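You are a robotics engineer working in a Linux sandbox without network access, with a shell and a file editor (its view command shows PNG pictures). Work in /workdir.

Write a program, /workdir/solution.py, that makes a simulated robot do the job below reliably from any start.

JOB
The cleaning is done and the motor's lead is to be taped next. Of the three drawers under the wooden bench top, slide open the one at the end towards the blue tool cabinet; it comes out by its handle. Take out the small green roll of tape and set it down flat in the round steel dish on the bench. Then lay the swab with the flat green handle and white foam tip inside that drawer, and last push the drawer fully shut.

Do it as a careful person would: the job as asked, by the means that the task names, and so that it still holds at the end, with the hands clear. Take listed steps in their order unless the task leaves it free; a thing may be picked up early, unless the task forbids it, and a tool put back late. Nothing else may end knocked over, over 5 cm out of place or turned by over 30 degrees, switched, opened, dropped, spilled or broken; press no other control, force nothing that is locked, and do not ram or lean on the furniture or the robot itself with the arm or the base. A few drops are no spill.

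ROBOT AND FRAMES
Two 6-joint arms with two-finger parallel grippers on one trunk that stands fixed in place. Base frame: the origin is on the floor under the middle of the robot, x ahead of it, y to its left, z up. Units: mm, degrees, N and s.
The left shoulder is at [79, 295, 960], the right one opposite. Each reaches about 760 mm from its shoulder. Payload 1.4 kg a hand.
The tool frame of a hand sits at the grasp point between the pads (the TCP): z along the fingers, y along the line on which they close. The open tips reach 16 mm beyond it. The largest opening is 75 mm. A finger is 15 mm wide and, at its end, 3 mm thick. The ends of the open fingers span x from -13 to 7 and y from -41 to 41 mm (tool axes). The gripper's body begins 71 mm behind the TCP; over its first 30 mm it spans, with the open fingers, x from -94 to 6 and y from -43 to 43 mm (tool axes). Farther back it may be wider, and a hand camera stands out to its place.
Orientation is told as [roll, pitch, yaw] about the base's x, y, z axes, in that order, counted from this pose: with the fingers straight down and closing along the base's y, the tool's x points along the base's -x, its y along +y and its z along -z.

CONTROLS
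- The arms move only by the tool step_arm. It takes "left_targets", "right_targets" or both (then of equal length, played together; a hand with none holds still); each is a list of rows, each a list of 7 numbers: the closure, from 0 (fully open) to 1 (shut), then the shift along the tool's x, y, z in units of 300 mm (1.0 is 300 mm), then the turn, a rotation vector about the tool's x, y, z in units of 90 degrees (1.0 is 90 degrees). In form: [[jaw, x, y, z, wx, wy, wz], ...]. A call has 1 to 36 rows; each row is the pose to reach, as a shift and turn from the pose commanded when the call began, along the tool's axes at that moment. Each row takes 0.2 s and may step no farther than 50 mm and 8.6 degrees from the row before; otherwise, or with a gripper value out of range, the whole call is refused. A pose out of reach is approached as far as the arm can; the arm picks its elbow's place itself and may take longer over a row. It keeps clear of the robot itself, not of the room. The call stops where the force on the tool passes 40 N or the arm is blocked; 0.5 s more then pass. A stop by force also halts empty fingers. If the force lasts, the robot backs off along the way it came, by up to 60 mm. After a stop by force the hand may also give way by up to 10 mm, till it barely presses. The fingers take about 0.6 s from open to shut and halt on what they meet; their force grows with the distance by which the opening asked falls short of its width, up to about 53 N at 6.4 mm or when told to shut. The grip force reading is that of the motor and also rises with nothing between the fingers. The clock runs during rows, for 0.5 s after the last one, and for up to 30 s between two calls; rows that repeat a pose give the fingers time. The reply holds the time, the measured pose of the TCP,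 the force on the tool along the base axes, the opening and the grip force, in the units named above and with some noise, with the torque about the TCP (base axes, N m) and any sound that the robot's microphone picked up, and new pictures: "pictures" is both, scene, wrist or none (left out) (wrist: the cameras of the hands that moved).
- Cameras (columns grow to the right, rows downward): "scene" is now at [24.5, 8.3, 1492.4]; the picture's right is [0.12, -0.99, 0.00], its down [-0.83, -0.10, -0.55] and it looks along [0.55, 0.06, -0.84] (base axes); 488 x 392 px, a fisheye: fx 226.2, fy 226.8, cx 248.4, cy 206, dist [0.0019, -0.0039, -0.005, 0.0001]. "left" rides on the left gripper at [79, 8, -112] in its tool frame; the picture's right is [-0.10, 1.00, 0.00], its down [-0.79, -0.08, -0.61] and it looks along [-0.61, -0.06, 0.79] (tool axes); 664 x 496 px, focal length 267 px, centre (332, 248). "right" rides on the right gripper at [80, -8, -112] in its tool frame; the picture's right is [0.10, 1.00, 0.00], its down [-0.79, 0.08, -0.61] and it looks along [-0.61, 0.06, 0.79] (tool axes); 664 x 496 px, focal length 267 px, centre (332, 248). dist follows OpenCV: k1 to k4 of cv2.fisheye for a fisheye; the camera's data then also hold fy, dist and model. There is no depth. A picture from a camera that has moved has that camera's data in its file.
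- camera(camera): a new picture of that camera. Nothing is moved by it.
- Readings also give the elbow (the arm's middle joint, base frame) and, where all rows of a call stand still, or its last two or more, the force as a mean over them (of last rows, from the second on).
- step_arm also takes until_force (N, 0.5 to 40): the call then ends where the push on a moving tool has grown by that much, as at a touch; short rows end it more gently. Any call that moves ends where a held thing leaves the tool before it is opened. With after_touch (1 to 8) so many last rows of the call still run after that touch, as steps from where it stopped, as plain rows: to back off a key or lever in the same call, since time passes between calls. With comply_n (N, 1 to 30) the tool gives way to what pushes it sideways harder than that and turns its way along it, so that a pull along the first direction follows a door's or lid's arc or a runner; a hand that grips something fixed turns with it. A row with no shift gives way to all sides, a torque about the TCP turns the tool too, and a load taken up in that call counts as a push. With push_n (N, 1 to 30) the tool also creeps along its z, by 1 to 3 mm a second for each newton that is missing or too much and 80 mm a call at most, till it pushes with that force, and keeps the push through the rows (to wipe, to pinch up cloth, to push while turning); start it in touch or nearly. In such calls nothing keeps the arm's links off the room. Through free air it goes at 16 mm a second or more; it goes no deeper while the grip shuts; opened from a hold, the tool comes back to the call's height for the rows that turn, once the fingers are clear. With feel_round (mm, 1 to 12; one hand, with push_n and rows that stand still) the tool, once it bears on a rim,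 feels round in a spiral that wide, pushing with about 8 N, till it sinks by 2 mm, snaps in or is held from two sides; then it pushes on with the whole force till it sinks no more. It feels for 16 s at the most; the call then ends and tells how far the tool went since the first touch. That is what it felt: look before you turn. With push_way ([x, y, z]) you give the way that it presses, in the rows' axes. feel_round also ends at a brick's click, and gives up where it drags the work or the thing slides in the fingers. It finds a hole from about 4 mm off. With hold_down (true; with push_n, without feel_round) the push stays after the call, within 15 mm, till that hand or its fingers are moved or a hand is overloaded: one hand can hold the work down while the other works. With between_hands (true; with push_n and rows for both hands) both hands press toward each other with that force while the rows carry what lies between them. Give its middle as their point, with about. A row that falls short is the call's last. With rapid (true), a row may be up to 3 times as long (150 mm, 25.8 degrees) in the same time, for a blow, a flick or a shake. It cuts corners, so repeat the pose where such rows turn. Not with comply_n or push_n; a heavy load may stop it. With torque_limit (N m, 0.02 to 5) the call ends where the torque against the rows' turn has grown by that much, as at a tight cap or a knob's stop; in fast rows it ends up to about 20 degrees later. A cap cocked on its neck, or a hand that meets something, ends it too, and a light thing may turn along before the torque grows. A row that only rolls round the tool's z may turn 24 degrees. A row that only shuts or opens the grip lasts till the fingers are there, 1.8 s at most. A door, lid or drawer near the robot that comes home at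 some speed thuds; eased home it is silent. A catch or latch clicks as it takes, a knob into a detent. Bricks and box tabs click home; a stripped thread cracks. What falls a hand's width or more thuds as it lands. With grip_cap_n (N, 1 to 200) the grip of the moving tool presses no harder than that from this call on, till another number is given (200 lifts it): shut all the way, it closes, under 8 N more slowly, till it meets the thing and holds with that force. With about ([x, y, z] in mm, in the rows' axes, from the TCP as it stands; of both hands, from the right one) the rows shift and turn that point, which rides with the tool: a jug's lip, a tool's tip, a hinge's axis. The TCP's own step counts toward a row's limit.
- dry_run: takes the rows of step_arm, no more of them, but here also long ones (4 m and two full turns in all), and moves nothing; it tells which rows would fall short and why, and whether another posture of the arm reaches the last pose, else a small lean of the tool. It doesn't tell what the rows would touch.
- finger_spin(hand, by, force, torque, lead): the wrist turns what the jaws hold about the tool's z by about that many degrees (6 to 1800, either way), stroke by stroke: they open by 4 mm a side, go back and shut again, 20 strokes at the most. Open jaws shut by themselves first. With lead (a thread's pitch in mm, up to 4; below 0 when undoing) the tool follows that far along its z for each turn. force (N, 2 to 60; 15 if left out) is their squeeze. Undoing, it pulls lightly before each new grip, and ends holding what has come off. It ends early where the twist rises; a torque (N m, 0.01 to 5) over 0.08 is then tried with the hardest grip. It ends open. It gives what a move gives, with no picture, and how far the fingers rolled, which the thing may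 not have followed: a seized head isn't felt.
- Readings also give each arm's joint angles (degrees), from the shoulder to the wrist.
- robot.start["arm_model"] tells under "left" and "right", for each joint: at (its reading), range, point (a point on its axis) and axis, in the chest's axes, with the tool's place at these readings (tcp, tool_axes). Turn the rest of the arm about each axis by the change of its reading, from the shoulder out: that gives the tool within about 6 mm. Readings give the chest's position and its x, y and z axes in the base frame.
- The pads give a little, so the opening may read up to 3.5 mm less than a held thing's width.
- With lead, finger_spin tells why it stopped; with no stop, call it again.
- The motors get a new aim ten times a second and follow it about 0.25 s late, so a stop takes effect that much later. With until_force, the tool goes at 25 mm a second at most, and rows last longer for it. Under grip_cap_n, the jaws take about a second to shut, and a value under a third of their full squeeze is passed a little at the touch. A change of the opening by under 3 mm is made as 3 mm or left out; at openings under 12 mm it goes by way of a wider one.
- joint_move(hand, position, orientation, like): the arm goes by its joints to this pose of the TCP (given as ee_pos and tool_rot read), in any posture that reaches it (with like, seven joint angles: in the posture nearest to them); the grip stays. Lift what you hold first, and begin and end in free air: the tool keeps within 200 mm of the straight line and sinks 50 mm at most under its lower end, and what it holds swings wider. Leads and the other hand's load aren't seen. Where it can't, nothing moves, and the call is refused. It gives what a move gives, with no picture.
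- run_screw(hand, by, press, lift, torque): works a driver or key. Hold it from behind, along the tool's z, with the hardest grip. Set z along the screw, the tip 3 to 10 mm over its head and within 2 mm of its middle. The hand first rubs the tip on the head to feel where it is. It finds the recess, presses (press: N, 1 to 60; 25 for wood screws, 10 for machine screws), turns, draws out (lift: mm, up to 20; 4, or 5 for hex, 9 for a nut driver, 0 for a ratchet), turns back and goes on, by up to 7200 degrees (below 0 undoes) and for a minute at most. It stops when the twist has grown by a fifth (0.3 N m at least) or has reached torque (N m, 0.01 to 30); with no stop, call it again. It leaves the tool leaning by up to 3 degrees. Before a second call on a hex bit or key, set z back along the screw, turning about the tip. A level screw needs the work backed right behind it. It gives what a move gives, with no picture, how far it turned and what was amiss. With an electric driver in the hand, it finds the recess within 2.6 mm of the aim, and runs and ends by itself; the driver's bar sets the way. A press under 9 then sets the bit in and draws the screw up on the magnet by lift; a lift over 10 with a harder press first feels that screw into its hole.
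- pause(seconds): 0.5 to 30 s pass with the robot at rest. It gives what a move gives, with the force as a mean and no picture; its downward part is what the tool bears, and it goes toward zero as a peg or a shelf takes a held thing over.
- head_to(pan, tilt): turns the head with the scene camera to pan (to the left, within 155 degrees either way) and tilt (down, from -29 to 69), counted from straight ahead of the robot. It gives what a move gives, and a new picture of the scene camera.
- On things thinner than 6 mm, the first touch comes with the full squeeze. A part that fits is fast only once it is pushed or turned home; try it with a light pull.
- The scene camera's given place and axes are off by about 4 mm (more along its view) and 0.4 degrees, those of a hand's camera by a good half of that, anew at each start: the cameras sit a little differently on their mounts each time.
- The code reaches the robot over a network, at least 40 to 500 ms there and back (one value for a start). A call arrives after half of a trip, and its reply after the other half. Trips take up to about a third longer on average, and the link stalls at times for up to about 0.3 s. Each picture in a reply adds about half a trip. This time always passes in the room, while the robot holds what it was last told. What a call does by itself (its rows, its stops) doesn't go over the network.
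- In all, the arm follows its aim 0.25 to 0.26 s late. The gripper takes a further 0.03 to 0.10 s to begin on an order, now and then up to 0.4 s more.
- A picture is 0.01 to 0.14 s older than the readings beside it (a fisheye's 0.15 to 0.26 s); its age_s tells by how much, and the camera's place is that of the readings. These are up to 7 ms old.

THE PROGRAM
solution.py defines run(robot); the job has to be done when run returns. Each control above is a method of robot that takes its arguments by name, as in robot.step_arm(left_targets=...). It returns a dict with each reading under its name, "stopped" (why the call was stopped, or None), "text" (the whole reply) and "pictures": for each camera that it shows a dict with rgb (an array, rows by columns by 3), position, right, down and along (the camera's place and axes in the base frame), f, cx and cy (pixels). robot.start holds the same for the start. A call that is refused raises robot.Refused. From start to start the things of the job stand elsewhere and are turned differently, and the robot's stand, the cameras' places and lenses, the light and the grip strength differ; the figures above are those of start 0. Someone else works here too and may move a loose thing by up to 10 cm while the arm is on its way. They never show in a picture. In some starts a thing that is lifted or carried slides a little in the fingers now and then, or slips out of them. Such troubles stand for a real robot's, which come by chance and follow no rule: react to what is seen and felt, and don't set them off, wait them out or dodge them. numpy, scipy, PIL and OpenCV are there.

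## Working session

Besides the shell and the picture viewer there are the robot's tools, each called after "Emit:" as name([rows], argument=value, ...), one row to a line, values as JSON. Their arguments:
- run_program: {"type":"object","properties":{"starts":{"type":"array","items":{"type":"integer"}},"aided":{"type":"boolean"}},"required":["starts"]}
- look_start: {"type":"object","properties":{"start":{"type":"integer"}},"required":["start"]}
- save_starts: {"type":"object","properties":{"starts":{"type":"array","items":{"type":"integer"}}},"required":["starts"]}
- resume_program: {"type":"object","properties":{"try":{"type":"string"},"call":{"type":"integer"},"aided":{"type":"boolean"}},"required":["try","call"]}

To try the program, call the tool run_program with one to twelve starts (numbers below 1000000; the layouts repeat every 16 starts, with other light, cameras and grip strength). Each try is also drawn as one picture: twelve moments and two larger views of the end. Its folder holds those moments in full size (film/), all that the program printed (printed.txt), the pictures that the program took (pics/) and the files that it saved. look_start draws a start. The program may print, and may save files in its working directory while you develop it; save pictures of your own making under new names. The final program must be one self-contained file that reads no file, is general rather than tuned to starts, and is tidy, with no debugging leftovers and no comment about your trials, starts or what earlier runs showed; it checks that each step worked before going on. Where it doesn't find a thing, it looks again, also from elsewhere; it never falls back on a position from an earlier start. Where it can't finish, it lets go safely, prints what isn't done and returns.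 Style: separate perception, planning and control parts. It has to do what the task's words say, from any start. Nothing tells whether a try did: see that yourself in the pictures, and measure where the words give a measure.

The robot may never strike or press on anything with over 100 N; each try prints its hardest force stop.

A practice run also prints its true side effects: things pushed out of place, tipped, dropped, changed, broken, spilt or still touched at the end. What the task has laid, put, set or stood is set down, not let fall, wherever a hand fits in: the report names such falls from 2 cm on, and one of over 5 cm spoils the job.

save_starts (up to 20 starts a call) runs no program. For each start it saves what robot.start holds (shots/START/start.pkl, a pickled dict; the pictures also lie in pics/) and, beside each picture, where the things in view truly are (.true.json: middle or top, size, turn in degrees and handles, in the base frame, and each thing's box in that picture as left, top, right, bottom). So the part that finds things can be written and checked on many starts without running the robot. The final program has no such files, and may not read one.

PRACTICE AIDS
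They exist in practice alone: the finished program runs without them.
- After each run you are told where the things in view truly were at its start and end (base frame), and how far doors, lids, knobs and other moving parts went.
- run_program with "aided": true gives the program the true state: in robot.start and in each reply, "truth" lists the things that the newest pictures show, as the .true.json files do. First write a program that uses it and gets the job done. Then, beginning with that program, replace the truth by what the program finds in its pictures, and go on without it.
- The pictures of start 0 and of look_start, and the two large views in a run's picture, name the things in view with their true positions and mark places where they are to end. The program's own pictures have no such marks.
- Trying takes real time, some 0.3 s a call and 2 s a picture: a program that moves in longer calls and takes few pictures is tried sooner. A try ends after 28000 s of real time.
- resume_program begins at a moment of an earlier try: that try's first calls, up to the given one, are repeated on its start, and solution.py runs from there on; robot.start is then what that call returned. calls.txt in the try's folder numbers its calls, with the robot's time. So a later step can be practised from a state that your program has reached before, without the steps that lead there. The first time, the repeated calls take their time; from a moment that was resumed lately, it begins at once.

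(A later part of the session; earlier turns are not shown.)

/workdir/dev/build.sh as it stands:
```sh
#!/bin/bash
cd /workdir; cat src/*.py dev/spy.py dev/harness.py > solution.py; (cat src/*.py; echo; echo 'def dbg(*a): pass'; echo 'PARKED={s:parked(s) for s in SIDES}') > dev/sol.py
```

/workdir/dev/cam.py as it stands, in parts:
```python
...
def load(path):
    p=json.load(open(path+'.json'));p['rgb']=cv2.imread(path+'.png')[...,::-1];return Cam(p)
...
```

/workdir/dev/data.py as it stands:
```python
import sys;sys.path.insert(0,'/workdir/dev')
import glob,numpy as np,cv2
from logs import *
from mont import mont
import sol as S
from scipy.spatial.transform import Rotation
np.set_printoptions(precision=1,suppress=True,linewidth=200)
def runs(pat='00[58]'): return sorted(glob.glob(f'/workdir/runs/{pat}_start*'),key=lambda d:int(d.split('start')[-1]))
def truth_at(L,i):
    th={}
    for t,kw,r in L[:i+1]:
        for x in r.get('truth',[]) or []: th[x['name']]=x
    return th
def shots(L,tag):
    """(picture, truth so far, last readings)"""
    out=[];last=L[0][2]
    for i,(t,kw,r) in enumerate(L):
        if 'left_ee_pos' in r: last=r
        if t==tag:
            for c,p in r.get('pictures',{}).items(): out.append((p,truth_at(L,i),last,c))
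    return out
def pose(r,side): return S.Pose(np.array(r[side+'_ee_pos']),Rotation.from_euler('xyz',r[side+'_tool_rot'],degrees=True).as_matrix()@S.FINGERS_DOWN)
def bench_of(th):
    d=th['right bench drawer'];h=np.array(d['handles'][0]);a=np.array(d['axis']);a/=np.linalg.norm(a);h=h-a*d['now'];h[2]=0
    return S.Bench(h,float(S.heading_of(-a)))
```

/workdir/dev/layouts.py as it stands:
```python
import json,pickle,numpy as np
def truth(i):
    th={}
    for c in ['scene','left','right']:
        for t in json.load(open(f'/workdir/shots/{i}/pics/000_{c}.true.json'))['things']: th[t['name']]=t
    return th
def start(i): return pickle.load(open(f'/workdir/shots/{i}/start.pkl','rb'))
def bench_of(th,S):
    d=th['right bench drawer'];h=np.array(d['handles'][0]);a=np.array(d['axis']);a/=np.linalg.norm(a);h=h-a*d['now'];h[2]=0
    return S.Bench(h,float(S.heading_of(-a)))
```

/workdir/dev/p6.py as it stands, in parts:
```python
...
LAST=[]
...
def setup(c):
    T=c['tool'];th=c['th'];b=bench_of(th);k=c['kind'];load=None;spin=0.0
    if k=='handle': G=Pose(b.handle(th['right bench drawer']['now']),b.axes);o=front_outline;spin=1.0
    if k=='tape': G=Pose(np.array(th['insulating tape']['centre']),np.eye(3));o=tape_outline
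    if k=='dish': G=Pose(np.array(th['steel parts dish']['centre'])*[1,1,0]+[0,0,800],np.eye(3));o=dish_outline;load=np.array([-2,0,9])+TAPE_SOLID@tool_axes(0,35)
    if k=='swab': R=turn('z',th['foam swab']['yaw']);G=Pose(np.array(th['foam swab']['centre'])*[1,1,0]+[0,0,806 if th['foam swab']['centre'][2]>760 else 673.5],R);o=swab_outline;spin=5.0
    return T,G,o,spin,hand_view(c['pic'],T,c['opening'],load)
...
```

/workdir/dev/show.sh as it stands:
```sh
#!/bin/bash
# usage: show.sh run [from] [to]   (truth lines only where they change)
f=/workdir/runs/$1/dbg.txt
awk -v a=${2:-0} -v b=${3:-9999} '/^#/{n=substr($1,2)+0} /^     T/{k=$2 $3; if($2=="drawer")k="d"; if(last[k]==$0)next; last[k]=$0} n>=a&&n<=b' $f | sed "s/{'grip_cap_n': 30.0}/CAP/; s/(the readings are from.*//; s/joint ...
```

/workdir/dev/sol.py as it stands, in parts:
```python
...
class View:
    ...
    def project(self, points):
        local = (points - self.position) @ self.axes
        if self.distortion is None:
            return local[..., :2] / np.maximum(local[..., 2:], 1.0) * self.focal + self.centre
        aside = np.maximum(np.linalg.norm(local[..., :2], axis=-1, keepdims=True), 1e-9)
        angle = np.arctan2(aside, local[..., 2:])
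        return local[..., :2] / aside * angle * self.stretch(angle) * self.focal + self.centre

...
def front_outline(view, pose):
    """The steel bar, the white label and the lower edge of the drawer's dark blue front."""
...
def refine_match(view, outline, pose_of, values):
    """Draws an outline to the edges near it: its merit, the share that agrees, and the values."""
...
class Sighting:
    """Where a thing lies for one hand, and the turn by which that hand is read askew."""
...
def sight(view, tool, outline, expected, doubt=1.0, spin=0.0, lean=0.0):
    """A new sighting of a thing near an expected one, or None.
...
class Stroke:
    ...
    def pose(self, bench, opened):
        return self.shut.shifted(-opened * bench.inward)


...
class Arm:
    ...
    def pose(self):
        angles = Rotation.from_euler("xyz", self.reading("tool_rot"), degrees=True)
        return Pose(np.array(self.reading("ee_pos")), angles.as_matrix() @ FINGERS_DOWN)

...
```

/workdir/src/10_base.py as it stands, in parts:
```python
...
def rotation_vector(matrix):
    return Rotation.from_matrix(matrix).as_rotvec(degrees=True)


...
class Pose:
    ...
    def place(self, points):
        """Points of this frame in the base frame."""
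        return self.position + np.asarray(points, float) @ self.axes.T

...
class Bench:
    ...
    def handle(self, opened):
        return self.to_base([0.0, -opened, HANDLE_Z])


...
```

View /workdir/start0/pics/000_scene.png

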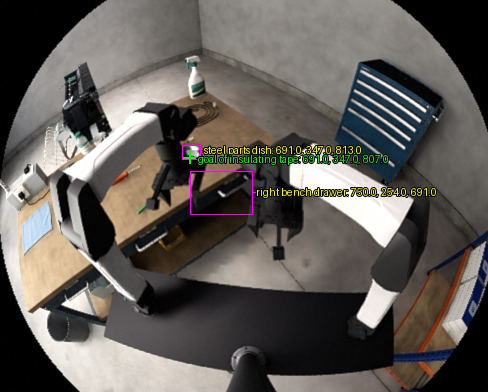

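```bash
cd /workdir && ls runs/012_start48 runs/012_start48/film | head -50; dev/show.sh 012_start48 | cut -c1-170 | head -150
```

```text
runs/012_start48:
calls.txt
dbg.txt
film
film.png
joints.pkl
log.pkl
pics
printed.txt
solution.py

runs/012_start48/film:
00_0s.png
01_18s.png
02_40s.png
03_62s.png
04_89s.png
05_113s.png
06_128s.png
07_154s.png
08_180s.png
09_236s.png
10_274s.png
11_331s.png
#1 t=5.4 l n=23 p=[-120.6 517.5 1002.9] F=[1.7 -0.9 -2.0] o=75.0 g=0.1   
     T drawer 0.0
     T dish [691.0 347.0 813.0] 125.0 0
     T swab [439.0 443.0 806.0] -30.0 1
#2 joint_move
#3 t=12.8 r n=29 p=[-121.7 -520.0 1001.1] F=[-3.0 -4.0 2.9] o=75.0 g=0.0   
#4 joint_move
#5 head_to {'pan': 0.0 'tilt': 45.0} 
#6 head_to {'pan': 75.0 'tilt': 45.0} 
#7 head_to {'pan': -75.0 'tilt': 45.0} 
#8 t=34.3 r n=36 p=[663.1 -130.6 979.4] F=[0.4 -0.4 1.9] o=75.0 g=0.0   
#9 t=37.0 r n=10 p=[580.2 84.5 762.5] F=[-5.2 -3.1 3.1] o=75.0 g=0.1   
#10 t=38.1 r n=2 p=[571.7 83.5 743.0] F=[0.0 -0.8 3.2] o=75.0 g=0.0   
#11 camera {'camera': 'right'} 
HANDLE 0.84 [-0.1  7.2 -2.5]
#12 t=40.5 r n=3 p=[596.8 106.9 728.4] F=[-10.6 -6.8 6.5] o=44.0 g=0.1   
#13 t=41.5 r n=2 p=[591.8 104.7 718.6] F=[-1.0 -1.6 4.8] o=44.0 g=0.1   
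#14 t=42.8 r n=3 p=[597.4 104.6 725.2] F=[-4.1 -1.8 -0.7] o=44.0 g=0.1   
#15 t=43.9 r n=2 p=[593.1 105.4 722.8] F=[6.6 4.9 -4.3] o=44.0 g=0.0   
#16 t=45.0 r n=2 p=[612.2 122.5 719.3] F=[3.9 0.1 -1.3] o=44.0 g=0.0   
#17 t=46.5 r n=2 p=[603.6 115.2 699.4] F=[-9.8 -6.6 5.4] o=44.0 g=0.0   
#18 t=47.7 r n=3 p=[610.5 121.2 712.8] F=[-0.7 0.1 -2.6] o=44.0 g=0.0   
#19 t=49.4 r n=14 p=[616.0 125.2 722.9] F=[0.4 -0.4 0.5] o=44.0 g=0.2 {'until_force': 16.0} stopped in row 5 (right hand): the force on the tool changed by as much as was
     T drawer -0.0
#20 t=50.5 r n=12 p=[616.4 125.8 724.0] F=[-2.4 -2.2 1.6] o=44.0 g=0.0 {'until_force': 16.0} stopped in row 2 (right hand): the force on the tool changed by as much as wa
#21 t=51.8 r n=12 p=[615.8 125.0 720.8] F=[1.3 0.7 -0.6] o=44.0 g=0.1 {'until_force': 16.0} stopped in row 3 (right hand): the force on the tool changed by as much as was
#22 t=54.5 r n=3 p=[609.8 121.4 710.7] F=[-0.4 0.2 -0.1] o=9.9 g=29.8 CAP  
     T drawer 0.0
#23 t=56.8 r n=8 p=[534.2 43.0 709.5] F=[7.1 5.2 -1.9] o=9.9 g=29.4   
     T drawer 108.0
#24 t=59.1 r n=8 p=[454.2 -35.4 708.4] F=[3.5 3.9 -0.8] o=9.9 g=29.1   
     T drawer 219.4
#25 t=61.2 r n=7 p=[389.4 -99.0 708.2] F=[1.4 4.1 -2.1] o=9.9 g=29.6   
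     T drawer 309.8
#26 t=62.1 r n=1 p=[388.2 -98.2 707.6] F=[2.0 0.7 0.0] o=9.9 g=29.4   
     T drawer 310.0
#27 t=63.6 r n=3 p=[388.1 -98.4 707.9] F=[0.7 0.4 -3.6] o=44.0 g=0.1 CAP  
#28 t=65.2 r n=4 p=[363.9 -120.5 740.3] F=[-1.4 1.4 -3.6] o=44.0 g=0.0   
#29 t=73.4 r n=29 p=[-121.1 -518.6 1000.5] F=[2.0 -0.7 -3.3] o=44.0 g=0.1   
#30 head_to {'pan': 17.83929668435008 'tilt': 55.0} 
     T tape [529.0 -45.0 677.0] 72.0 0
LOCATED tape [527.8 -44.7 677. ] 0.0 [684.6 341.4 800. ]
TAKE left t30.0 h-45 [523.4 -40.3 684.4] hov[ 0.  0. 70.] goal=False q=[-35.6  73.2  59.3  17.8  -4.7   8.2]
#31 t=83.8 l n=30 p=[557.7 200.2 983.3] F=[-8.0 1.1 -2.9] o=75.0 g=0.2   
#32 t=87.1 l n=13 p=[532.5 -45.2 775.7] F=[-0.2 0.1 2.6] o=75.0 g=0.2   
#33 camera {'camera': 'left'} 
SEEN tape [524.  -45.4 683.3] 0.0 [ 1.4 -1.   0. ]
#34 t=89.1 l n=4 p=[517.8 -40.8 720.8] F=[0.9 -0.3 1.4] o=75.0 g=0.1   
#35 camera {'camera': 'left'} 
SEEN tape [522.8 -46.4 683.5] 0.0 [ 1.9 -0.4  0. ]
#36 t=91.0 l n=2 p=[522.3 -44.3 705.6] F=[2.1 -1.9 -0.7] o=75.0 g=0.0   
#37 t=91.9 l n=1 p=[519.8 -43.5 699.7] F=[1.5 -0.6 1.0] o=75.0 g=0.1   
#38 t=92.8 l n=1 p=[523.0 -45.9 697.8] F=[1.5 -1.1 0.4] o=75.0 g=0.1   
#39 t=93.9 l n=2 p=[519.9 -44.3 692.8] F=[4.8 -4.0 -0.8] o=75.0 g=0.1   
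#40 t=94.9 l n=1 p=[518.4 -40.7 686.8] F=[4.4 -3.7 0.6] o=75.0 g=0.1   
#41 t=96.0 l n=2 p=[521.6 -46.1 686.1] F=[-10.5 7.7 5.9] o=75.0 g=0.0   
#42 t=97.1 l n=2 p=[524.9 -45.6 685.7] F=[-1.9 0.5 6.6] o=75.0 g=0.1   
#43 camera {'camera': 'left'} 
SEEN tape [523.2 -43.9 682.3] 0.0 [ 1.8 -0.2  0. ]
OFFSET -5.18 [3.8 0.  1.6]
#44 t=99.4 l n=3 p=[525.7 -45.6 685.6] F=[-1.6 -0.7 5.3] o=60.9 g=30.4 CAP  
#45 t=101.1 l n=5 p=[515.2 -40.2 719.7] F=[5.6 -3.6 -3.3] o=60.9 g=30.3   
     T tape [519.0 -37.0 709.0] 73.0 3
#46 t=102.6 l n=4 p=[521.8 -44.5 765.3] F=[4.9 -2.2 -3.1] o=60.9 g=30.9   
     T tape [525.0 -42.0 755.0] 73.0 1
PUT left t40.0 h0 [677.3 341.4 818.1] hov[-15.7   0.   70. ] goal=True q=[ 4.4 61.5 54.9 23.7 -2.8  3.3]
#47 t=107.1 l n=18 p=[674.7 340.7 908.4] F=[-6.8 -0.8 -0.9] o=60.9 g=30.5   
     T tape [679.0 342.0 903.0] 116.0 11
#48 camera {'camera': 'left'} 
DISH 0.96 [ 6.4 -0.3  0.1] (array([684.4 344.6 800.7]) array([2.2 0.  0. ]))
#49 t=109.4 l n=4 p=[690.4 343.1 858.9] F=[9.4 1.0 -0.3] o=60.9 g=31.1   
     T tape [695.0 348.0 853.0] 117.0 9
#50 camera {'camera': 'left'} 
     T tape [694.0 348.0 852.0] 117.0 9
DISH 0.92 [ 6.3 -0.1  0.5] (array([685.5 341.6 801.3]) array([ 2.4 -0.2  0. ]))
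#51 t=111.5 l n=4 p=[688.9 341.3 833.0] F=[1.3 -0.3 1.2] o=60.9 g=31.0   
     T tape [694.0 346.0 827.0] 117.0 9
#52 t=112.4 l n=1 p=[689.3 341.3 824.6] F=[1.2 -0.1 0.9] o=60.9 g=31.2   
     T tape [694.0 346.0 819.0] 117.0 9
#53 t=113.4 l n=1 p=[690.3 341.2 823.5] F=[-9.8 0.2 1.7] o=60.9 g=30.9   
     T tape [695.0 346.0 818.0] 117.0 9
#54 t=114.6 l n=2 p=[697.3 342.1 824.0] F=[4.2 0.4 6.1] o=60.9 g=30.9   
     T tape [702.0 346.0 819.0] 117.0 11
LOWERED 3.28
#55 t=115.7 l n=2 p=[697.1 342.4 824.9] F=[-11.9 -1.1 -0.7] o=60.9 g=30.6   
#56 t=118.0 l n=3 p=[697.0 343.1 825.4] F=[0.2 0.2 -0.6] o=72.8 g=0.1 CAP  
     T tape [702.0 346.0 813.0] 117.0 0
#57 t=119.5 l n=4 p=[692.3 343.6 860.9] F=[-8.3 -1.5 -2.2] o=72.8 g=0.1   
#58 t=121.0 l n=4 p=[671.8 340.6 904.6] F=[1.3 -0.1 -0.6] o=72.8 g=0.1   
#59 t=127.3 l n=27 p=[-121.1 519.7 1004.7] F=[0.6 -1.4 -0.5] o=72.8 g=0.0   
#60 head_to {'pan': 17.83929668435008 'tilt': 55.0} 
#61 head_to {'pan': 52.83929668435008 'tilt': 55.0} 
LOCATED tape [706.5 359.4 809.5] 0.0 [686.2 340.2 800. ]
TAKE left t45.0 h-15 [699.  361.4 815.6] hov[-16.7   4.5  70. ] goal=False q=[  8.6  67.2  46.5  23.8 -16.4  17.2]
#62 t=137.8 l n=28 p=[687.4 369.8 907.9] F=[-17.0 -2.9 -2.4] o=72.8 g=0.1   
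#63 camera {'camera': 'left'} 
SEEN tape [696.5 343.1 815. ] 0.0 [2.7 1.1 0. ]
#64 t=139.4 l n=2 p=[672.6 348.4 886.5] F=[4.4 0.4 -0.5] o=72.8 g=0.0   
#65 t=140.9 l n=4 p=[692.0 345.2 856.8] F=[-2.2 0.2 0.5] o=72.8 g=0.1   
#66 t=142.0 l n=2 p=[688.2 344.0 853.4] F=[6.9 0.6 1.0] o=72.8 g=0.1   
#67 camera {'camera': 'left'} 
SEEN tape [696.6 342.8 813.9] 0.0 [3.  0.4 0. ]
#68 t=143.8 l n=3 p=[687.5 344.0 829.3] F=[-0.3 0.8 2.1] o=72.8 g=0.1   
#69 t=144.9 l n=2 p=[688.7 347.0 822.0] F=[0.6 -0.7 2.1] o=72.8 g=0.0   
#70 t=145.8 l n=1 p=[690.3 343.5 818.1] F=[0.1 1.2 2.6] o=72.8 g=0.1   
     T dish [692.0 347.0 813.0] 125.0 0
#71 t=146.7 l n=1 p=[693.3 347.0 818.0] F=[-9.9 -1.0 1.7] o=72.8 g=0.1   
#72 t=147.8 l n=2 p=[698.4 344.3 817.5] F=[-12.5 -1.6 3.4] o=72.8 g=0.1   
#73 camera {'camera': 'left'} 
SEEN tape [708.9 341.5 807.8] 0.0 [4.9 4.9 0. ]
OFFSET -2.49 [ 1.1 -0.  14.5]
#74 t=150.3 l n=3 p=[698.7 344.0 817.4] F=[-10.8 -1.2 2.0] o=59.4 g=31.0 CAP  
     T tape [703.0 347.0 814.0] 119.0 0
#75 t=152.2 l n=6 p=[687.4 348.2 848.2] F=[-0.3 -0.4 -3.1] o=59.4 g=31.2   
     T tape [691.0 348.0 841.0] 119.0 4
#76 t=153.5 l n=3 p=[671.9 349.7 892.7] F=[9.4 0.1 -0.3] o=59.4 g=31.3   
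     T tape [676.0 350.0 886.0] 119.0 3
PUT left t40.0 h0 [678.9 340.2 818.1] hov[-15.7   0.   70. ] goal=True q=[ 4.2 62.  53.9 24.1 -2.7  3.2]
#77 t=155.3 l n=5 p=[664.7 342.6 898.6] F=[-0.9 -0.6 -1.5] o=59.4 g=31.3   
     T tape [669.0 347.0 892.0] 134.0 8
#78 camera {'camera': 'left'} 
DISH 0.89 [ 0.2 -2.  14.4] (array([685.2 341.7 801.3]) array([ 2.3 -0.2  0. ]))
#79 t=157.3 l n=3 p=[675.9 342.7 870.0] F=[-9.6 -0.4 -0.3] o=59.4 g=31.1   
     T tape [680.0 347.0 863.0] 134.0 7
#80 camera {'camera': 'left'} 
DISH 0.89 [ 0.2 -2.7 14.8] (array([685.4 341.2 800.8]) array([ 2.5 -0.4  0. ]))
#81 t=159.6 l n=4 p=[677.2 342.7 843.5] F=[2.3 -0.4 1.9] o=59.4 g=31.6   
     T tape [682.0 347.0 837.0] 134.0 6
#82 t=160.5 l n=1 p=[674.4 344.8 832.4] F=[-4.1 -1.1 0.7] o=59.4 g=31.5   
     T tape [679.0 347.0 826.0] 134.0 7
#83 t=161.6 l n=2 p=[676.1 342.3 826.0] F=[-8.3 0.8 1.5] o=59.4 g=31.3   
     T tape [681.0 347.0 820.0] 134.0 7
#84 t=162.5 l n=1 p=[678.4 345.5 822.4] F=[-7.3 -0.9 2.5] o=59.4 g=31.6   
     T tape [683.0 347.0 817.0] 134.0 6
#85 t=163.5 l n=1 p=[679.7 342.0 822.5] F=[5.7 0.8 2.4] o=59.4 g=31.2   
     T tape [684.0 347.0 816.0] 134.0 6
#86 t=164.6 l n=2 p=[683.2 345.8 821.0] F=[-0.6 0.3 4.3] o=59.4 g=31.6   
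     T tape [688.0 347.0 816.0] 134.0 4
LOWERED -9.11
#87 t=165.6 l n=2 p=[684.7 345.5 822.3] F=[0.4 0.2 -0.3] o=59.4 g=31.4   
     T tape [689.0 348.0 816.0] 134.0 4
#88 t=167.2 l n=3 p=[682.8 345.3 821.2] F=[-4.9 -0.3 -0.9] o=73.5 g=0.0 CAP  
     T tape [689.0 348.0 813.0] 134.0 0
#89 t=168.9 l n=5 p=[679.1 342.0 874.6] F=[7.4 0.5 -2.9] o=73.5 g=0.1   
#90 t=170.1 l n=2 p=[664.5 342.5 898.3] F=[1.8 -0.8 0.0] o=73.5 g=0.0   
#91 t=176.3 l n=27 p=[-119.7 518.4 1003.9] F=[4.9 -4.1 -4.5] o=73.5 g=0.0   
#92 head_to {'pan': 17.83929668435008 'tilt': 55.0} 
LOCATED tape [701.1 359.5 809.5] 0.0 [687.1 340.7 800. ]
#93 head_to {'pan': 17.83929668435008 'tilt': 55.0} 
LOCATED swab [435. 443. 806.] -24.97 [686.1 341.7 800. ]
```

```bash
cd /workdir && for r in 48 34 35; do echo == $r; dev/show.sh 012_start$r | cut -c1-190 | tail -42; done
```

```text
== 48
     T swab [550.0 -64.0 675.0] -45.0 1
#116 t=224.2 l n=3 p=[546.0 -66.1 689.6] F=[-2.5 1.8 0.6] o=23.1 g=0.1 CAP  
     T swab [550.0 -64.0 674.0] -45.0 1
#117 t=225.8 l n=4 p=[535.9 -57.5 720.4] F=[10.8 -8.2 -4.0] o=23.1 g=0.0   
#118 t=227.5 l n=5 p=[549.6 -67.3 790.5] F=[-6.4 4.2 -1.0] o=23.1 g=0.0   
#119 t=235.7 l n=36 p=[47.5 660.4 1002.3] F=[0.3 9.1 3.3] o=23.1 g=0.2   
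#120 t=237.8 l n=7 p=[-122.9 521.3 1001.6] F=[-2.3 4.4 2.7] o=23.1 g=0.0   
#121 head_to {'pan': 17.83929668435008 'tilt': 55.0} 
LOCATED swab [544.7 -61.  673.5] -44.97 [686.1 342.  800. ]
#122 t=253.2 r n=24 p=[413.1 -314.0 896.9] F=[0.2 -1.0 2.1] o=0.0 g=34.9   
#123 t=255.9 r n=10 p=[510.3 -248.3 735.9] F=[-3.8 -1.6 4.7] o=0.0 g=34.5   
#124 t=257.0 r n=2 p=[503.2 -245.7 721.8] F=[-1.1 -1.3 2.0] o=0.0 g=34.9   
#125 t=258.5 r n=4 p=[516.4 -211.8 713.5] F=[-1.2 -1.5 2.9] o=0.0 g=35.1   
#126 t=262.9 r n=18 p=[660.7 -69.2 713.9] F=[-8.3 -4.7 5.5] o=0.0 g=34.8   
     T drawer 122.6
     T swab [683.0 69.0 674.0] -45.0 1
#127 t=264.3 r n=4 p=[633.2 -108.9 722.5] F=[7.0 2.3 -7.3] o=0.0 g=34.8   
     T drawer 122.5
#128 t=273.9 r n=35 p=[87.5 -644.2 1062.8] F=[1.7 -0.2 0.2] o=0.0 g=34.7   
#129 t=276.2 r n=8 p=[-119.0 -519.4 1005.8] F=[4.2 1.8 -1.9] o=0.0 g=34.2   
#130 t=284.3 l n=35 p=[393.8 138.3 754.1] F=[-0.7 -0.3 3.0] o=0.0 g=40.8   
#131 t=285.4 l n=2 p=[385.0 151.0 743.1] F=[0.2 -1.2 1.0] o=0.0 g=40.9   
#132 t=286.8 l n=4 p=[415.5 158.4 720.0] F=[-1.4 -0.3 3.2] o=0.0 g=41.2   
#133 t=289.1 l n=8 p=[476.9 216.8 715.3] F=[-4.3 -2.1 3.8] o=0.0 g=41.1   
     T drawer 49.7
     T swab [734.0 120.0 674.0] -45.0 1
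#134 t=293.9 l n=26 p=[506.1 246.8 713.6] F=[-0.5 -1.4 0.3] o=0.0 g=40.5 {'until_force': 14.0} stopped in row 20 (left hand): the force on the tool changed by as much as was asked; the comma
     T drawer 7.1
     T swab [764.0 150.0 674.0] -45.0 1
#135 t=295.7 l n=12 p=[505.4 246.7 713.5] F=[-0.6 -1.2 -0.3] o=0.0 g=40.9 {'until_force': 14.0} stopped in row 6 (left hand): the force on the tool changed by as much as was asked; the comma
#136 t=297.2 l n=4 p=[469.2 221.9 731.7] F=[0.8 -1.0 -3.4] o=0.0 g=40.8   
#137 t=305.3 l n=36 p=[-98.8 510.0 1048.9] F=[3.7 -3.9 -4.2] o=0.0 g=41.1   
#138 t=306.6 l n=3 p=[-121.6 521.8 1001.0] F=[-0.6 1.5 1.9] o=0.0 g=40.4   
#139 t=312.1 r n=22 p=[333.1 -210.9 1004.5] F=[-0.1 -1.3 0.2] o=74.8 g=0.1   
#140 t=315.8 r n=15 p=[580.0 84.5 762.5] F=[-9.7 -5.1 5.3] o=74.8 g=0.1   
#141 t=316.9 r n=2 p=[573.4 82.9 744.5] F=[1.4 -1.6 2.8] o=74.8 g=0.1   
#142 camera {'camera': 'right'} 
HANDLE 0.86 [ 2.6  1.7 -3.7]
SHUT 5.53
#143 t=328.6 r n=36 p=[40.9 -615.9 1025.5] F=[-0.6 2.7 -0.5] o=74.8 g=0.0   
#144 t=330.5 r n=6 p=[-117.3 -519.9 1007.2] F=[0.6 -0.2 -0.9] o=74.8 g=0.0   
CPU 41.98
== 34
#89 t=182.6 r n=2 p=[378.1 117.8 688.2] F=[-2.9 -4.0 3.8] o=11.2 g=27.2   
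     T swab [371.0 112.0 674.0] 59.0 1
#90 t=183.5 r n=1 p=[381.2 118.8 687.9] F=[-5.1 -5.5 5.2] o=11.2 g=27.0   
     T swab [373.0 114.0 674.0] 59.0 1
#91 t=184.6 r n=2 p=[379.8 120.8 687.4] F=[-4.5 -7.2 8.1] o=11.2 g=26.6   
     T swab [373.0 115.0 674.0] 59.0 1
LOWERED 2.04
#92 t=185.7 r n=2 p=[380.6 121.3 688.7] F=[7.8 8.4 -2.2] o=11.2 g=27.0   
#93 t=187.2 r n=3 p=[380.5 121.1 688.4] F=[2.3 3.0 -1.0] o=23.0 g=0.0 CAP  
#94 t=188.6 r n=3 p=[377.6 112.1 718.0] F=[2.0 2.6 -3.1] o=23.0 g=0.1   
#95 t=190.1 r n=4 p=[382.2 124.3 771.2] F=[0.3 -1.4 -2.2] o=23.0 g=0.1   
#96 t=200.7 r n=33 p=[104.9 -622.4 1027.4] F=[0.4 -0.2 -0.8] o=23.0 g=0.0   
#97 t=203.0 r n=8 p=[-120.3 -518.4 1004.1] F=[1.6 2.6 -0.6] o=23.0 g=0.1   
#98 head_to {'pan': 2.0195138133018284 'tilt': 55.0} 
LOCATED swab [370.9 127.4 673.5] 60.31 [657.4 -27.2 800. ]
#99 t=217.7 l n=26 p=[406.6 348.9 761.5] F=[0.0 0.4 1.1] o=0.0 g=27.5   
#100 t=218.9 l n=2 p=[394.5 337.6 752.4] F=[-0.5 1.4 2.1] o=0.0 g=27.8   
#101 t=220.4 l n=4 p=[416.8 324.5 721.7] F=[-1.1 1.0 3.5] o=0.0 g=28.1   
#102 t=224.7 l n=18 p=[557.0 182.0 721.7] F=[-5.7 2.4 4.6] o=0.0 g=28.3   
     T drawer 130.2
     T swab [496.0 -8.0 674.0] 59.0 1
#103 t=226.2 l n=4 p=[526.4 212.3 742.9] F=[2.3 -1.0 -3.2] o=0.0 g=28.3   
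#104 t=237.8 l n=36 p=[-122.4 516.5 1003.3] F=[3.0 -4.9 -2.7] o=0.0 g=27.9   
#105 t=244.4 l n=23 p=[432.9 308.7 913.2] F=[1.4 0.1 2.3] o=0.0 g=28.1   
#106 t=246.7 l n=8 p=[576.0 253.8 759.3] F=[-2.5 -0.3 3.5] o=0.0 g=28.4   
#107 t=247.8 l n=2 p=[565.8 253.3 741.1] F=[0.7 0.0 2.5] o=0.0 g=28.0   
#108 t=249.3 l n=4 p=[579.6 224.6 718.2] F=[-5.1 -0.6 2.9] o=0.0 g=27.9   
#109 t=251.7 l n=8 p=[640.3 166.2 716.7] F=[-13.0 3.3 4.9] o=0.0 g=28.1   
     T drawer 60.1
     T swab [546.0 -57.0 674.0] 59.0 1
#110 t=256.6 l n=25 p=[677.5 128.4 714.9] F=[2.7 -0.3 -1.0] o=0.0 g=28.0 {'until_force': 14.0} stopped in row 21 (left hand): the force on the tool changed by as much as was asked; the comma
     T drawer 5.0
     T swab [585.0 -96.0 674.0] 59.0 1
#111 t=257.8 l n=11 p=[675.9 128.6 712.3] F=[14.4 -1.4 -4.8] o=0.0 g=28.1 {'until_force': 14.0} stopped in row 3 (left hand): the force on the tool changed by as much as was asked; the comma
#112 t=259.4 l n=4 p=[652.6 166.4 731.3] F=[7.9 -0.3 -3.5] o=0.0 g=28.0   
#113 t=266.1 l n=28 p=[536.9 90.8 739.9] F=[-3.8 1.0 2.8] o=74.9 g=0.1   
#114 t=267.3 l n=2 p=[523.4 88.4 720.6] F=[-0.5 0.2 2.0] o=74.9 g=0.1   
#115 camera {'camera': 'left'} 
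HANDLE 0.96 [ 9.1  3.5 -3.4]
SHUT 2.57
#116 t=279.8 l n=34 p=[-126.9 513.5 989.0] F=[5.8 -5.3 -3.5] o=74.9 g=0.1   
CPU 49.35
== 35
     T swab [507.0 -131.0 675.0] 134.0 0
#113 t=293.7 l n=3 p=[512.6 -156.6 701.8] F=[2.2 -1.9 0.6] o=23.0 g=0.0 CAP  
     T swab [507.0 -131.0 674.0] 134.0 1
#114 t=295.0 l n=2 p=[504.3 -147.8 716.4] F=[8.4 -8.7 -3.6] o=23.0 g=0.1   
#115 t=296.9 l n=5 p=[515.3 -153.9 781.6] F=[-5.3 4.8 -2.4] o=23.0 g=0.0   
#116 t=305.1 l n=36 p=[179.0 689.2 998.8] F=[1.2 1.7 -0.6] o=23.0 g=0.1   
#117 t=308.2 l n=11 p=[-124.0 520.0 1001.1] F=[-3.1 4.1 2.4] o=23.0 g=0.1   
#118 head_to {'pan': 8.54818634297899 'tilt': 55.0} 
LOCATED swab [ 520.  -128.4  673.5] 135.15 [659.9 394.5 800. ]
#119 t=320.1 r n=23 p=[410.1 -388.3 877.5] F=[-0.5 0.3 1.2] o=0.0 g=38.8   
#120 t=322.6 r n=8 p=[498.9 -356.7 744.6] F=[-2.4 1.5 3.3] o=0.0 g=39.3   
#121 t=323.9 r n=2 p=[487.0 -347.0 729.3] F=[0.8 -2.7 -1.4] o=0.0 g=39.7   
#122 t=325.3 r n=3 p=[501.8 -318.7 714.2] F=[0.2 -1.0 2.4] o=0.0 g=39.3   
#123 t=329.8 r n=18 p=[645.6 -174.6 715.3] F=[-8.6 -2.5 4.7] o=0.0 g=39.3   
     T drawer 106.3
     T swab [649.0 11.0 674.0] 134.0 1
#124 t=331.5 r n=4 p=[618.1 -216.1 726.3] F=[5.8 0.3 -3.6] o=0.0 g=39.6   
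     T drawer 106.2
#125 t=340.8 r n=30 p=[54.1 -642.0 1039.9] F=[1.0 0.1 -1.5] o=0.0 g=39.4   
#126 t=343.1 r n=7 p=[-121.5 -519.8 1004.2] F=[-0.2 -0.2 0.2] o=0.0 g=38.7   
#127 t=350.1 l n=28 p=[412.3 133.6 1010.5] F=[0.2 -0.7 0.9] o=0.0 g=0.0   
#128 t=353.2 l n=11 p=[369.9 40.8 756.2] F=[-1.1 1.0 3.1] o=0.0 g=0.0   
#129 t=354.4 l n=2 p=[365.9 58.7 742.5] F=[-0.7 -1.5 1.6] o=0.0 g=0.1   
#130 t=356.1 l n=4 p=[399.3 53.1 719.2] F=[-1.7 2.0 2.3] o=0.0 g=0.0   
#131 t=358.6 l n=8 p=[457.9 109.2 717.6] F=[-1.2 -3.1 0.9] o=0.0 g=0.0   
     T drawer 32.8
     T swab [701.0 63.0 674.0] 134.0 1
#132 t=363.0 l n=27 p=[483.6 131.5 714.2] F=[0.0 -0.4 -2.1] o=0.0 g=0.1 {'until_force': 14.0} stopped in row 18 (left hand): the force on the tool changed by as much as was asked; the comman
     T drawer -0.0
     T swab [724.0 86.0 674.0] 134.0 1
#133 t=365.5 l n=16 p=[486.1 130.2 710.3] F=[-0.1 -0.8 -0.1] o=0.0 g=0.2 {'until_force': 14.0} stopped in row 8 (left hand): the force on the tool changed by as much as was asked; the comman
#134 t=367.3 l n=4 p=[445.0 117.9 729.2] F=[3.4 -1.3 -4.6] o=0.0 g=0.1   
#135 t=375.9 l n=36 p=[-56.5 556.2 1003.1] F=[-2.6 5.3 1.9] o=0.0 g=0.0   
#136 t=377.4 l n=3 p=[-128.0 511.0 1002.9] F=[-0.9 2.1 1.5] o=0.0 g=0.0   
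#137 t=385.6 r n=35 p=[574.7 -40.7 748.5] F=[-4.6 -2.2 4.0] o=75.0 g=0.1   
#138 t=386.9 r n=2 p=[564.0 -35.3 736.3] F=[2.5 0.1 1.5] o=75.0 g=0.0   
#139 camera {'camera': 'right'} 
HANDLE 0.94 [ -9.7 -15.6   8.2]
SHUT -0.24
#140 t=398.1 r n=36 p=[-55.6 -572.7 1005.2] F=[2.5 2.2 -1.5] o=75.0 g=0.1   
#141 t=399.6 r n=3 p=[-118.6 -519.8 1004.6] F=[1.8 0.2 0.0] o=75.0 g=0.1   
CPU 51.32
```

```bash
cd /workdir && dev/build.sh && cd dev && export OMP_NUM_THREADS=1 && cat > p7.py <<'EOF'
from p6 import *
C=[c for c in pickle.load(open('/tmp/looks.pkl','rb')) if c['kind']=='handle']
first={}
for c in C:
    T,G,o,spin,view=setup(c);b=bench_of(c['th']);now=c['th']['right bench drawer']['now']
    G=Pose(b.handle(0),b.axes)
    s=sight(view,T,o,first.get(c['run'],Sighting(G,np.eye(3))),spin=1.0,doubt=0.6 if c['run'] in first else 1.0)
    s0=sight(view,T,o,Sighting(G,np.eye(3)),spin=1.0)
    if c['run'] in first:
        f=first[c['run']]
        print(c['name'],'true',now,'d',(s.pose.position-f.pose.position)@b.axes,(s0.pose.position-f.pose.position)@b.axes,'skew',rotation_vector(s0.skew@f.skew.T)@b.axes,flush=True)
    else: first[c['run']]=s;print(c['name'],(s.pose.position-G.position)@b.axes,rotation_vector(s.skew)@b.axes,LAST[-1][2:4])
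EOF
python3 p7.py
```

```text
012_start33#10 [  6.2 -16.6   6.7] [ 4.2  7.6 -1.5] (np.float64(0.7023967495079558), np.float64(0.8295454545454546))
012_start34#10 [ 6.6 -5.7 -4.2] [4.9 4.6 0.3] (np.float64(0.8847501920225187), np.float64(0.9666666666666667))
012_start34#115 true 5.0 d [-0.3 -4.1 -0.9] [-0.2 -3.9 -0.5] skew [ 0.1 -0.1 -0.2]
012_start35#11 [-1.9 -6.6  4.2] [ 3.2  1.9 -1. ] (np.float64(0.7249608807012184), np.float64(0.8426966292134831))
012_start35#139 true -0.0 d [-0.1 -0.2 -0.6] [-0.3  0.1 -0.3] skew [ 0.1 -0.1 -0.3]
012_start36#11 [-9.9 -7.5 20.5] [ 7.7  4.2 -0.5] (np.float64(0.8629133087850893), np.float64(0.9871794871794872))
012_start36#17 true 0.0 d [  9.2   3.2 -17. ] [  9.3   4.  -17.6] skew [-7.8 -5.4  0.3]
012_start36#23 true 0.0 d [-3.6  1.5 -6.9] [-1.1 -0.2 -0.4] skew [-5.3  1.6  0.6]
012_start36#146 true 4.4 d [-3.3 -2.4 -4.8] [-4.7 -2.5 -3. ] skew [-3.7  0.9 -0.9]
012_start37#10 [ 10.4 -24.2  12.6] [ 8.4  3.7 -0.8] (np.float64(0.812213310749837), np.float64(0.963855421686747))
012_start37#101 true -0.0 d [-0.4 -0.9 -0. ] [-0.4 -0.3  0.2] skew [ 0.1  0.  -0. ]
012_start39#11 [ 9.7 -0.4 -9.8] [-0.3  0.6  0.8] (np.float64(0.8125749661895418), np.float64(0.9230769230769231))
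012_start39#204 true -0.0 d [ 0.6 -0.2 -0.1] [ 0.1 -0.3  0.3] skew [ 0.1  0.3 -0.1]
012_start40#10 [ 0.4 -0.9 -3. ] [ 0.4 -0.7  1.4] (np.float64(0.604059520487612), np.float64(0.6923076923076923))
012_start40#142 true -0.0 d [-0.6 -0.7 -0.6] [-1.  -0.4 -0.3] skew [ 0.1  0.1 -0. ]
012_start48#11 [-1.  -2.2 -1.8] [1.6 0.5 2.5] (np.float64(0.928494516380789), np.float64(1.0))
012_start48#142 true 7.1 d [ 0.9 -7.  -0.2] [ 0.4 -7.   0.1] skew [-0.  -0.1 -0.1]
```

View /workdir/v_handle.png

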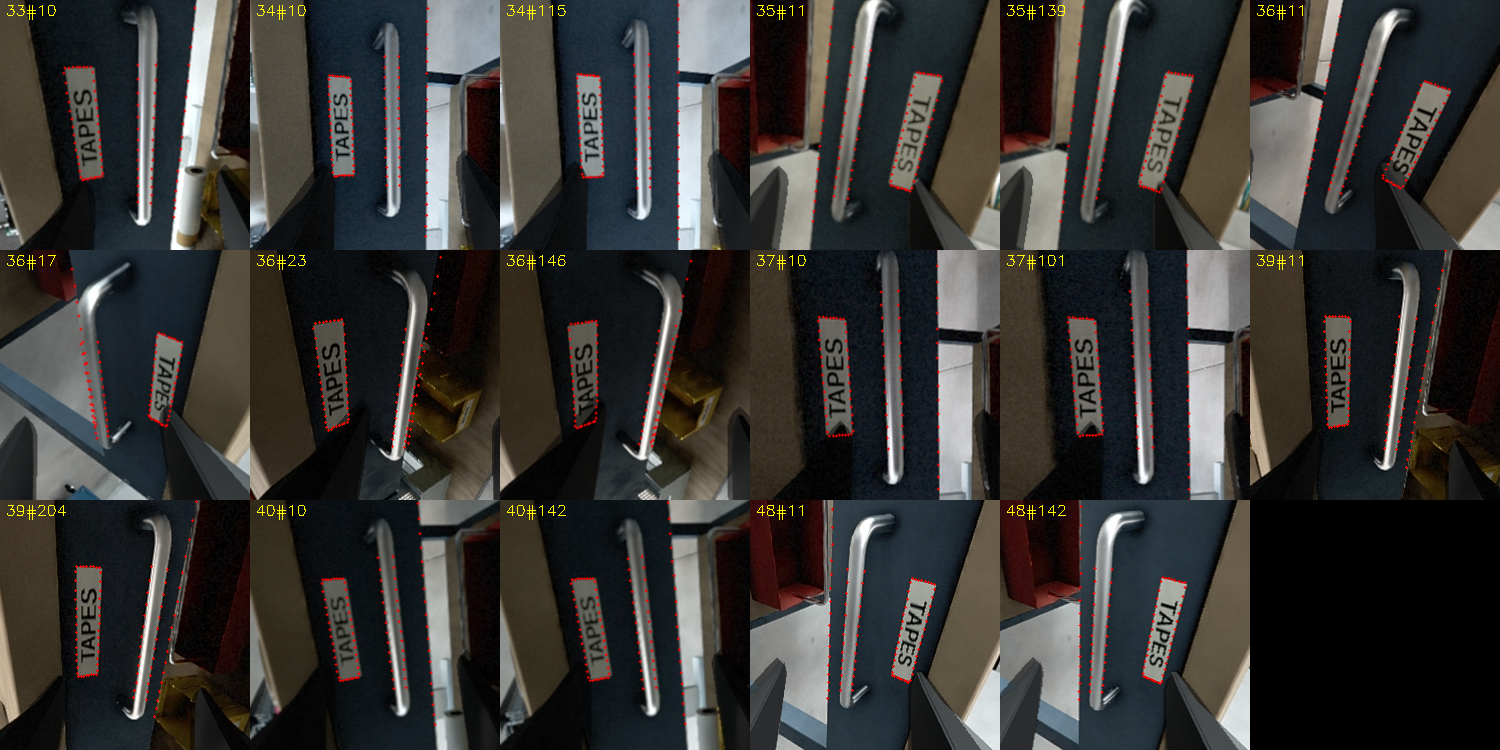

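```bash
cd /workdir/dev && export OMP_NUM_THREADS=1 && python3 - <<'EOF'
from layouts import truth
th=truth(0)
for k in ('right bench drawer','foam swab','steel parts dish'): print(k,th.get(k))
import pickle
C=pickle.load(open('/tmp/looks.pkl','rb'))
print(C[3]['th'].get('insulating tape'))
EOF
cat > c1.py <<'EOF'
"""joint calibration of the front's dimensions"""
from p6 import *
C=[c for c in pickle.load(open('/tmp/looks.pkl','rb')) if c['kind']=='handle']
keep={}
ofit=S.fit_outline
def fit(view,o,pose_of,reach):
    v=ofit(view,o,pose_of,reach);keep['x']=(pose_of,v);return v
S.fit_outline=fit
def setp(p):
    S.LABEL_Z,S.LABEL_HALF,S.FRONT_LOW,S.DRAWER_FRONT,S.HANDLE_RADIUS=p[0],(p[1],p[2]),p[3],p[4],p[5]
p=np.array([735,40,9,655,38,5.])
cases=[]
for c in C:
    T,G,o,spin,view=setup(c);sight(view,T,o,Sighting(G,np.eye(3)),spin=1.0);cases.append([view,*keep['x']])
for it in range(3):
    obs=[]
    for cs in cases:
        view,pose_of,v=cs;setp(p);_,q,v=S.refine_match(view,S.front_outline,pose_of,v);cs[2]=v
        P=pose_of(v);pts,n,lk=S.front_outline(view,P);px=view.project(P.place(pts));off=np.arange(-3,3.1,.25)
        sc=lk(px+off[:,None,None]*n);seen=np.isfinite(sc).all(0);sc=np.nan_to_num(sc);good=seen&(sc.max(0)>.3)
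        obs.append((px+off[sc.argmax(0),None]*n,n,good))
    def res(x):
        setp(x[:6]);out=[]
        for (view,pose_of,_),(found,n,good),v in zip(cases,obs,x[6:].reshape(-1,9)):
            P=pose_of(v);pts,_,_=S.front_outline(view,P)
            out+=[np.arctan(((view.project(P.place(pts))-found)*n).sum(1)[good]/1.25),v*[1,1,1,2,2,1,1,1,1]]
        return np.concatenate(out)
    r=optimize.least_squares(res,np.concatenate([p]+[c[2] for c in cases]),max_nfev=8)
    p=r.x[:6];V=r.x[6:].reshape(-1,9)
    for cs,v in zip(cases,V): cs[2]=v
    print(np.round(p,1).tolist(),r.cost,V.mean(0),V.std(0),flush=True)
EOF
time python3 c1.py
```

```text
right bench drawer {'name': 'right bench drawer', 'centre': [750.0, 254.0, 691.0], 'handles': [[617.0, 121.0, 705.0]], 'moves': 'slides', 'axis': [-0.71, -0.71, 0.0], 'now': 0.0, 'shut_open': [0.0, 330.0], 'box': [331, 235, 508, 345]}
foam swab {'name': 'foam swab', 'centre': [439.0, 443.0, 806.0], 'size': [125.0, 20.0, 14.0], 'yaw': -30.0, 'tilt': 1, 'foot_top_z': [798.0, 815.0], 'box': [596, 258, 664, 300]}
steel parts dish {'name': 'steel parts dish', 'centre': [691.0, 347.0, 813.0], 'size': [112.0, 109.0, 27.0], 'yaw': 125.0, 'tilt': 0, 'foot_top_z': [800.0, 827.0], 'box': [496, 346, 535, 377]}
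{'name': 'insulating tape', 'centre': [682.0, 348.0, 909.0], 'size': [62.0, 62.0, 19.0], 'yaw': 116.0, 'tilt': 12, 'foot_top_z': [891.0, 928.0]}
[737.8, 40.9, 9.8, 659.6, 36.1, 5.6] 119.8965298331716 [ 0.4 -0.2 -0.  -0.1  0.1  0.  -0.  -0.   0.1] [0.8 0.9 0.4 0.5 0.4 0.4 0.  0.  0.6]
[737.7, 40.9, 9.8, 659.6, 36.2, 5.6] 121.5746288778253 [ 0.4 -0.2 -0.  -0.1  0.1 -0.   0.   0.   0.1] [0.8 0.9 0.4 0.5 0.4 0.4 0.  0.  0.7]
[737.7, 40.9, 9.8, 659.5, 36.3, 5.6] 122.3461878477965 [ 0.4 -0.2 -0.1 -0.1  0.1 -0.  -0.  -0.   0.1] [0.8 0.9 0.4 0.5 0.4 0.5 0.  0.  0.7]
real	3m26.181s
user	2m36.395s
sys	0m5.882s
```

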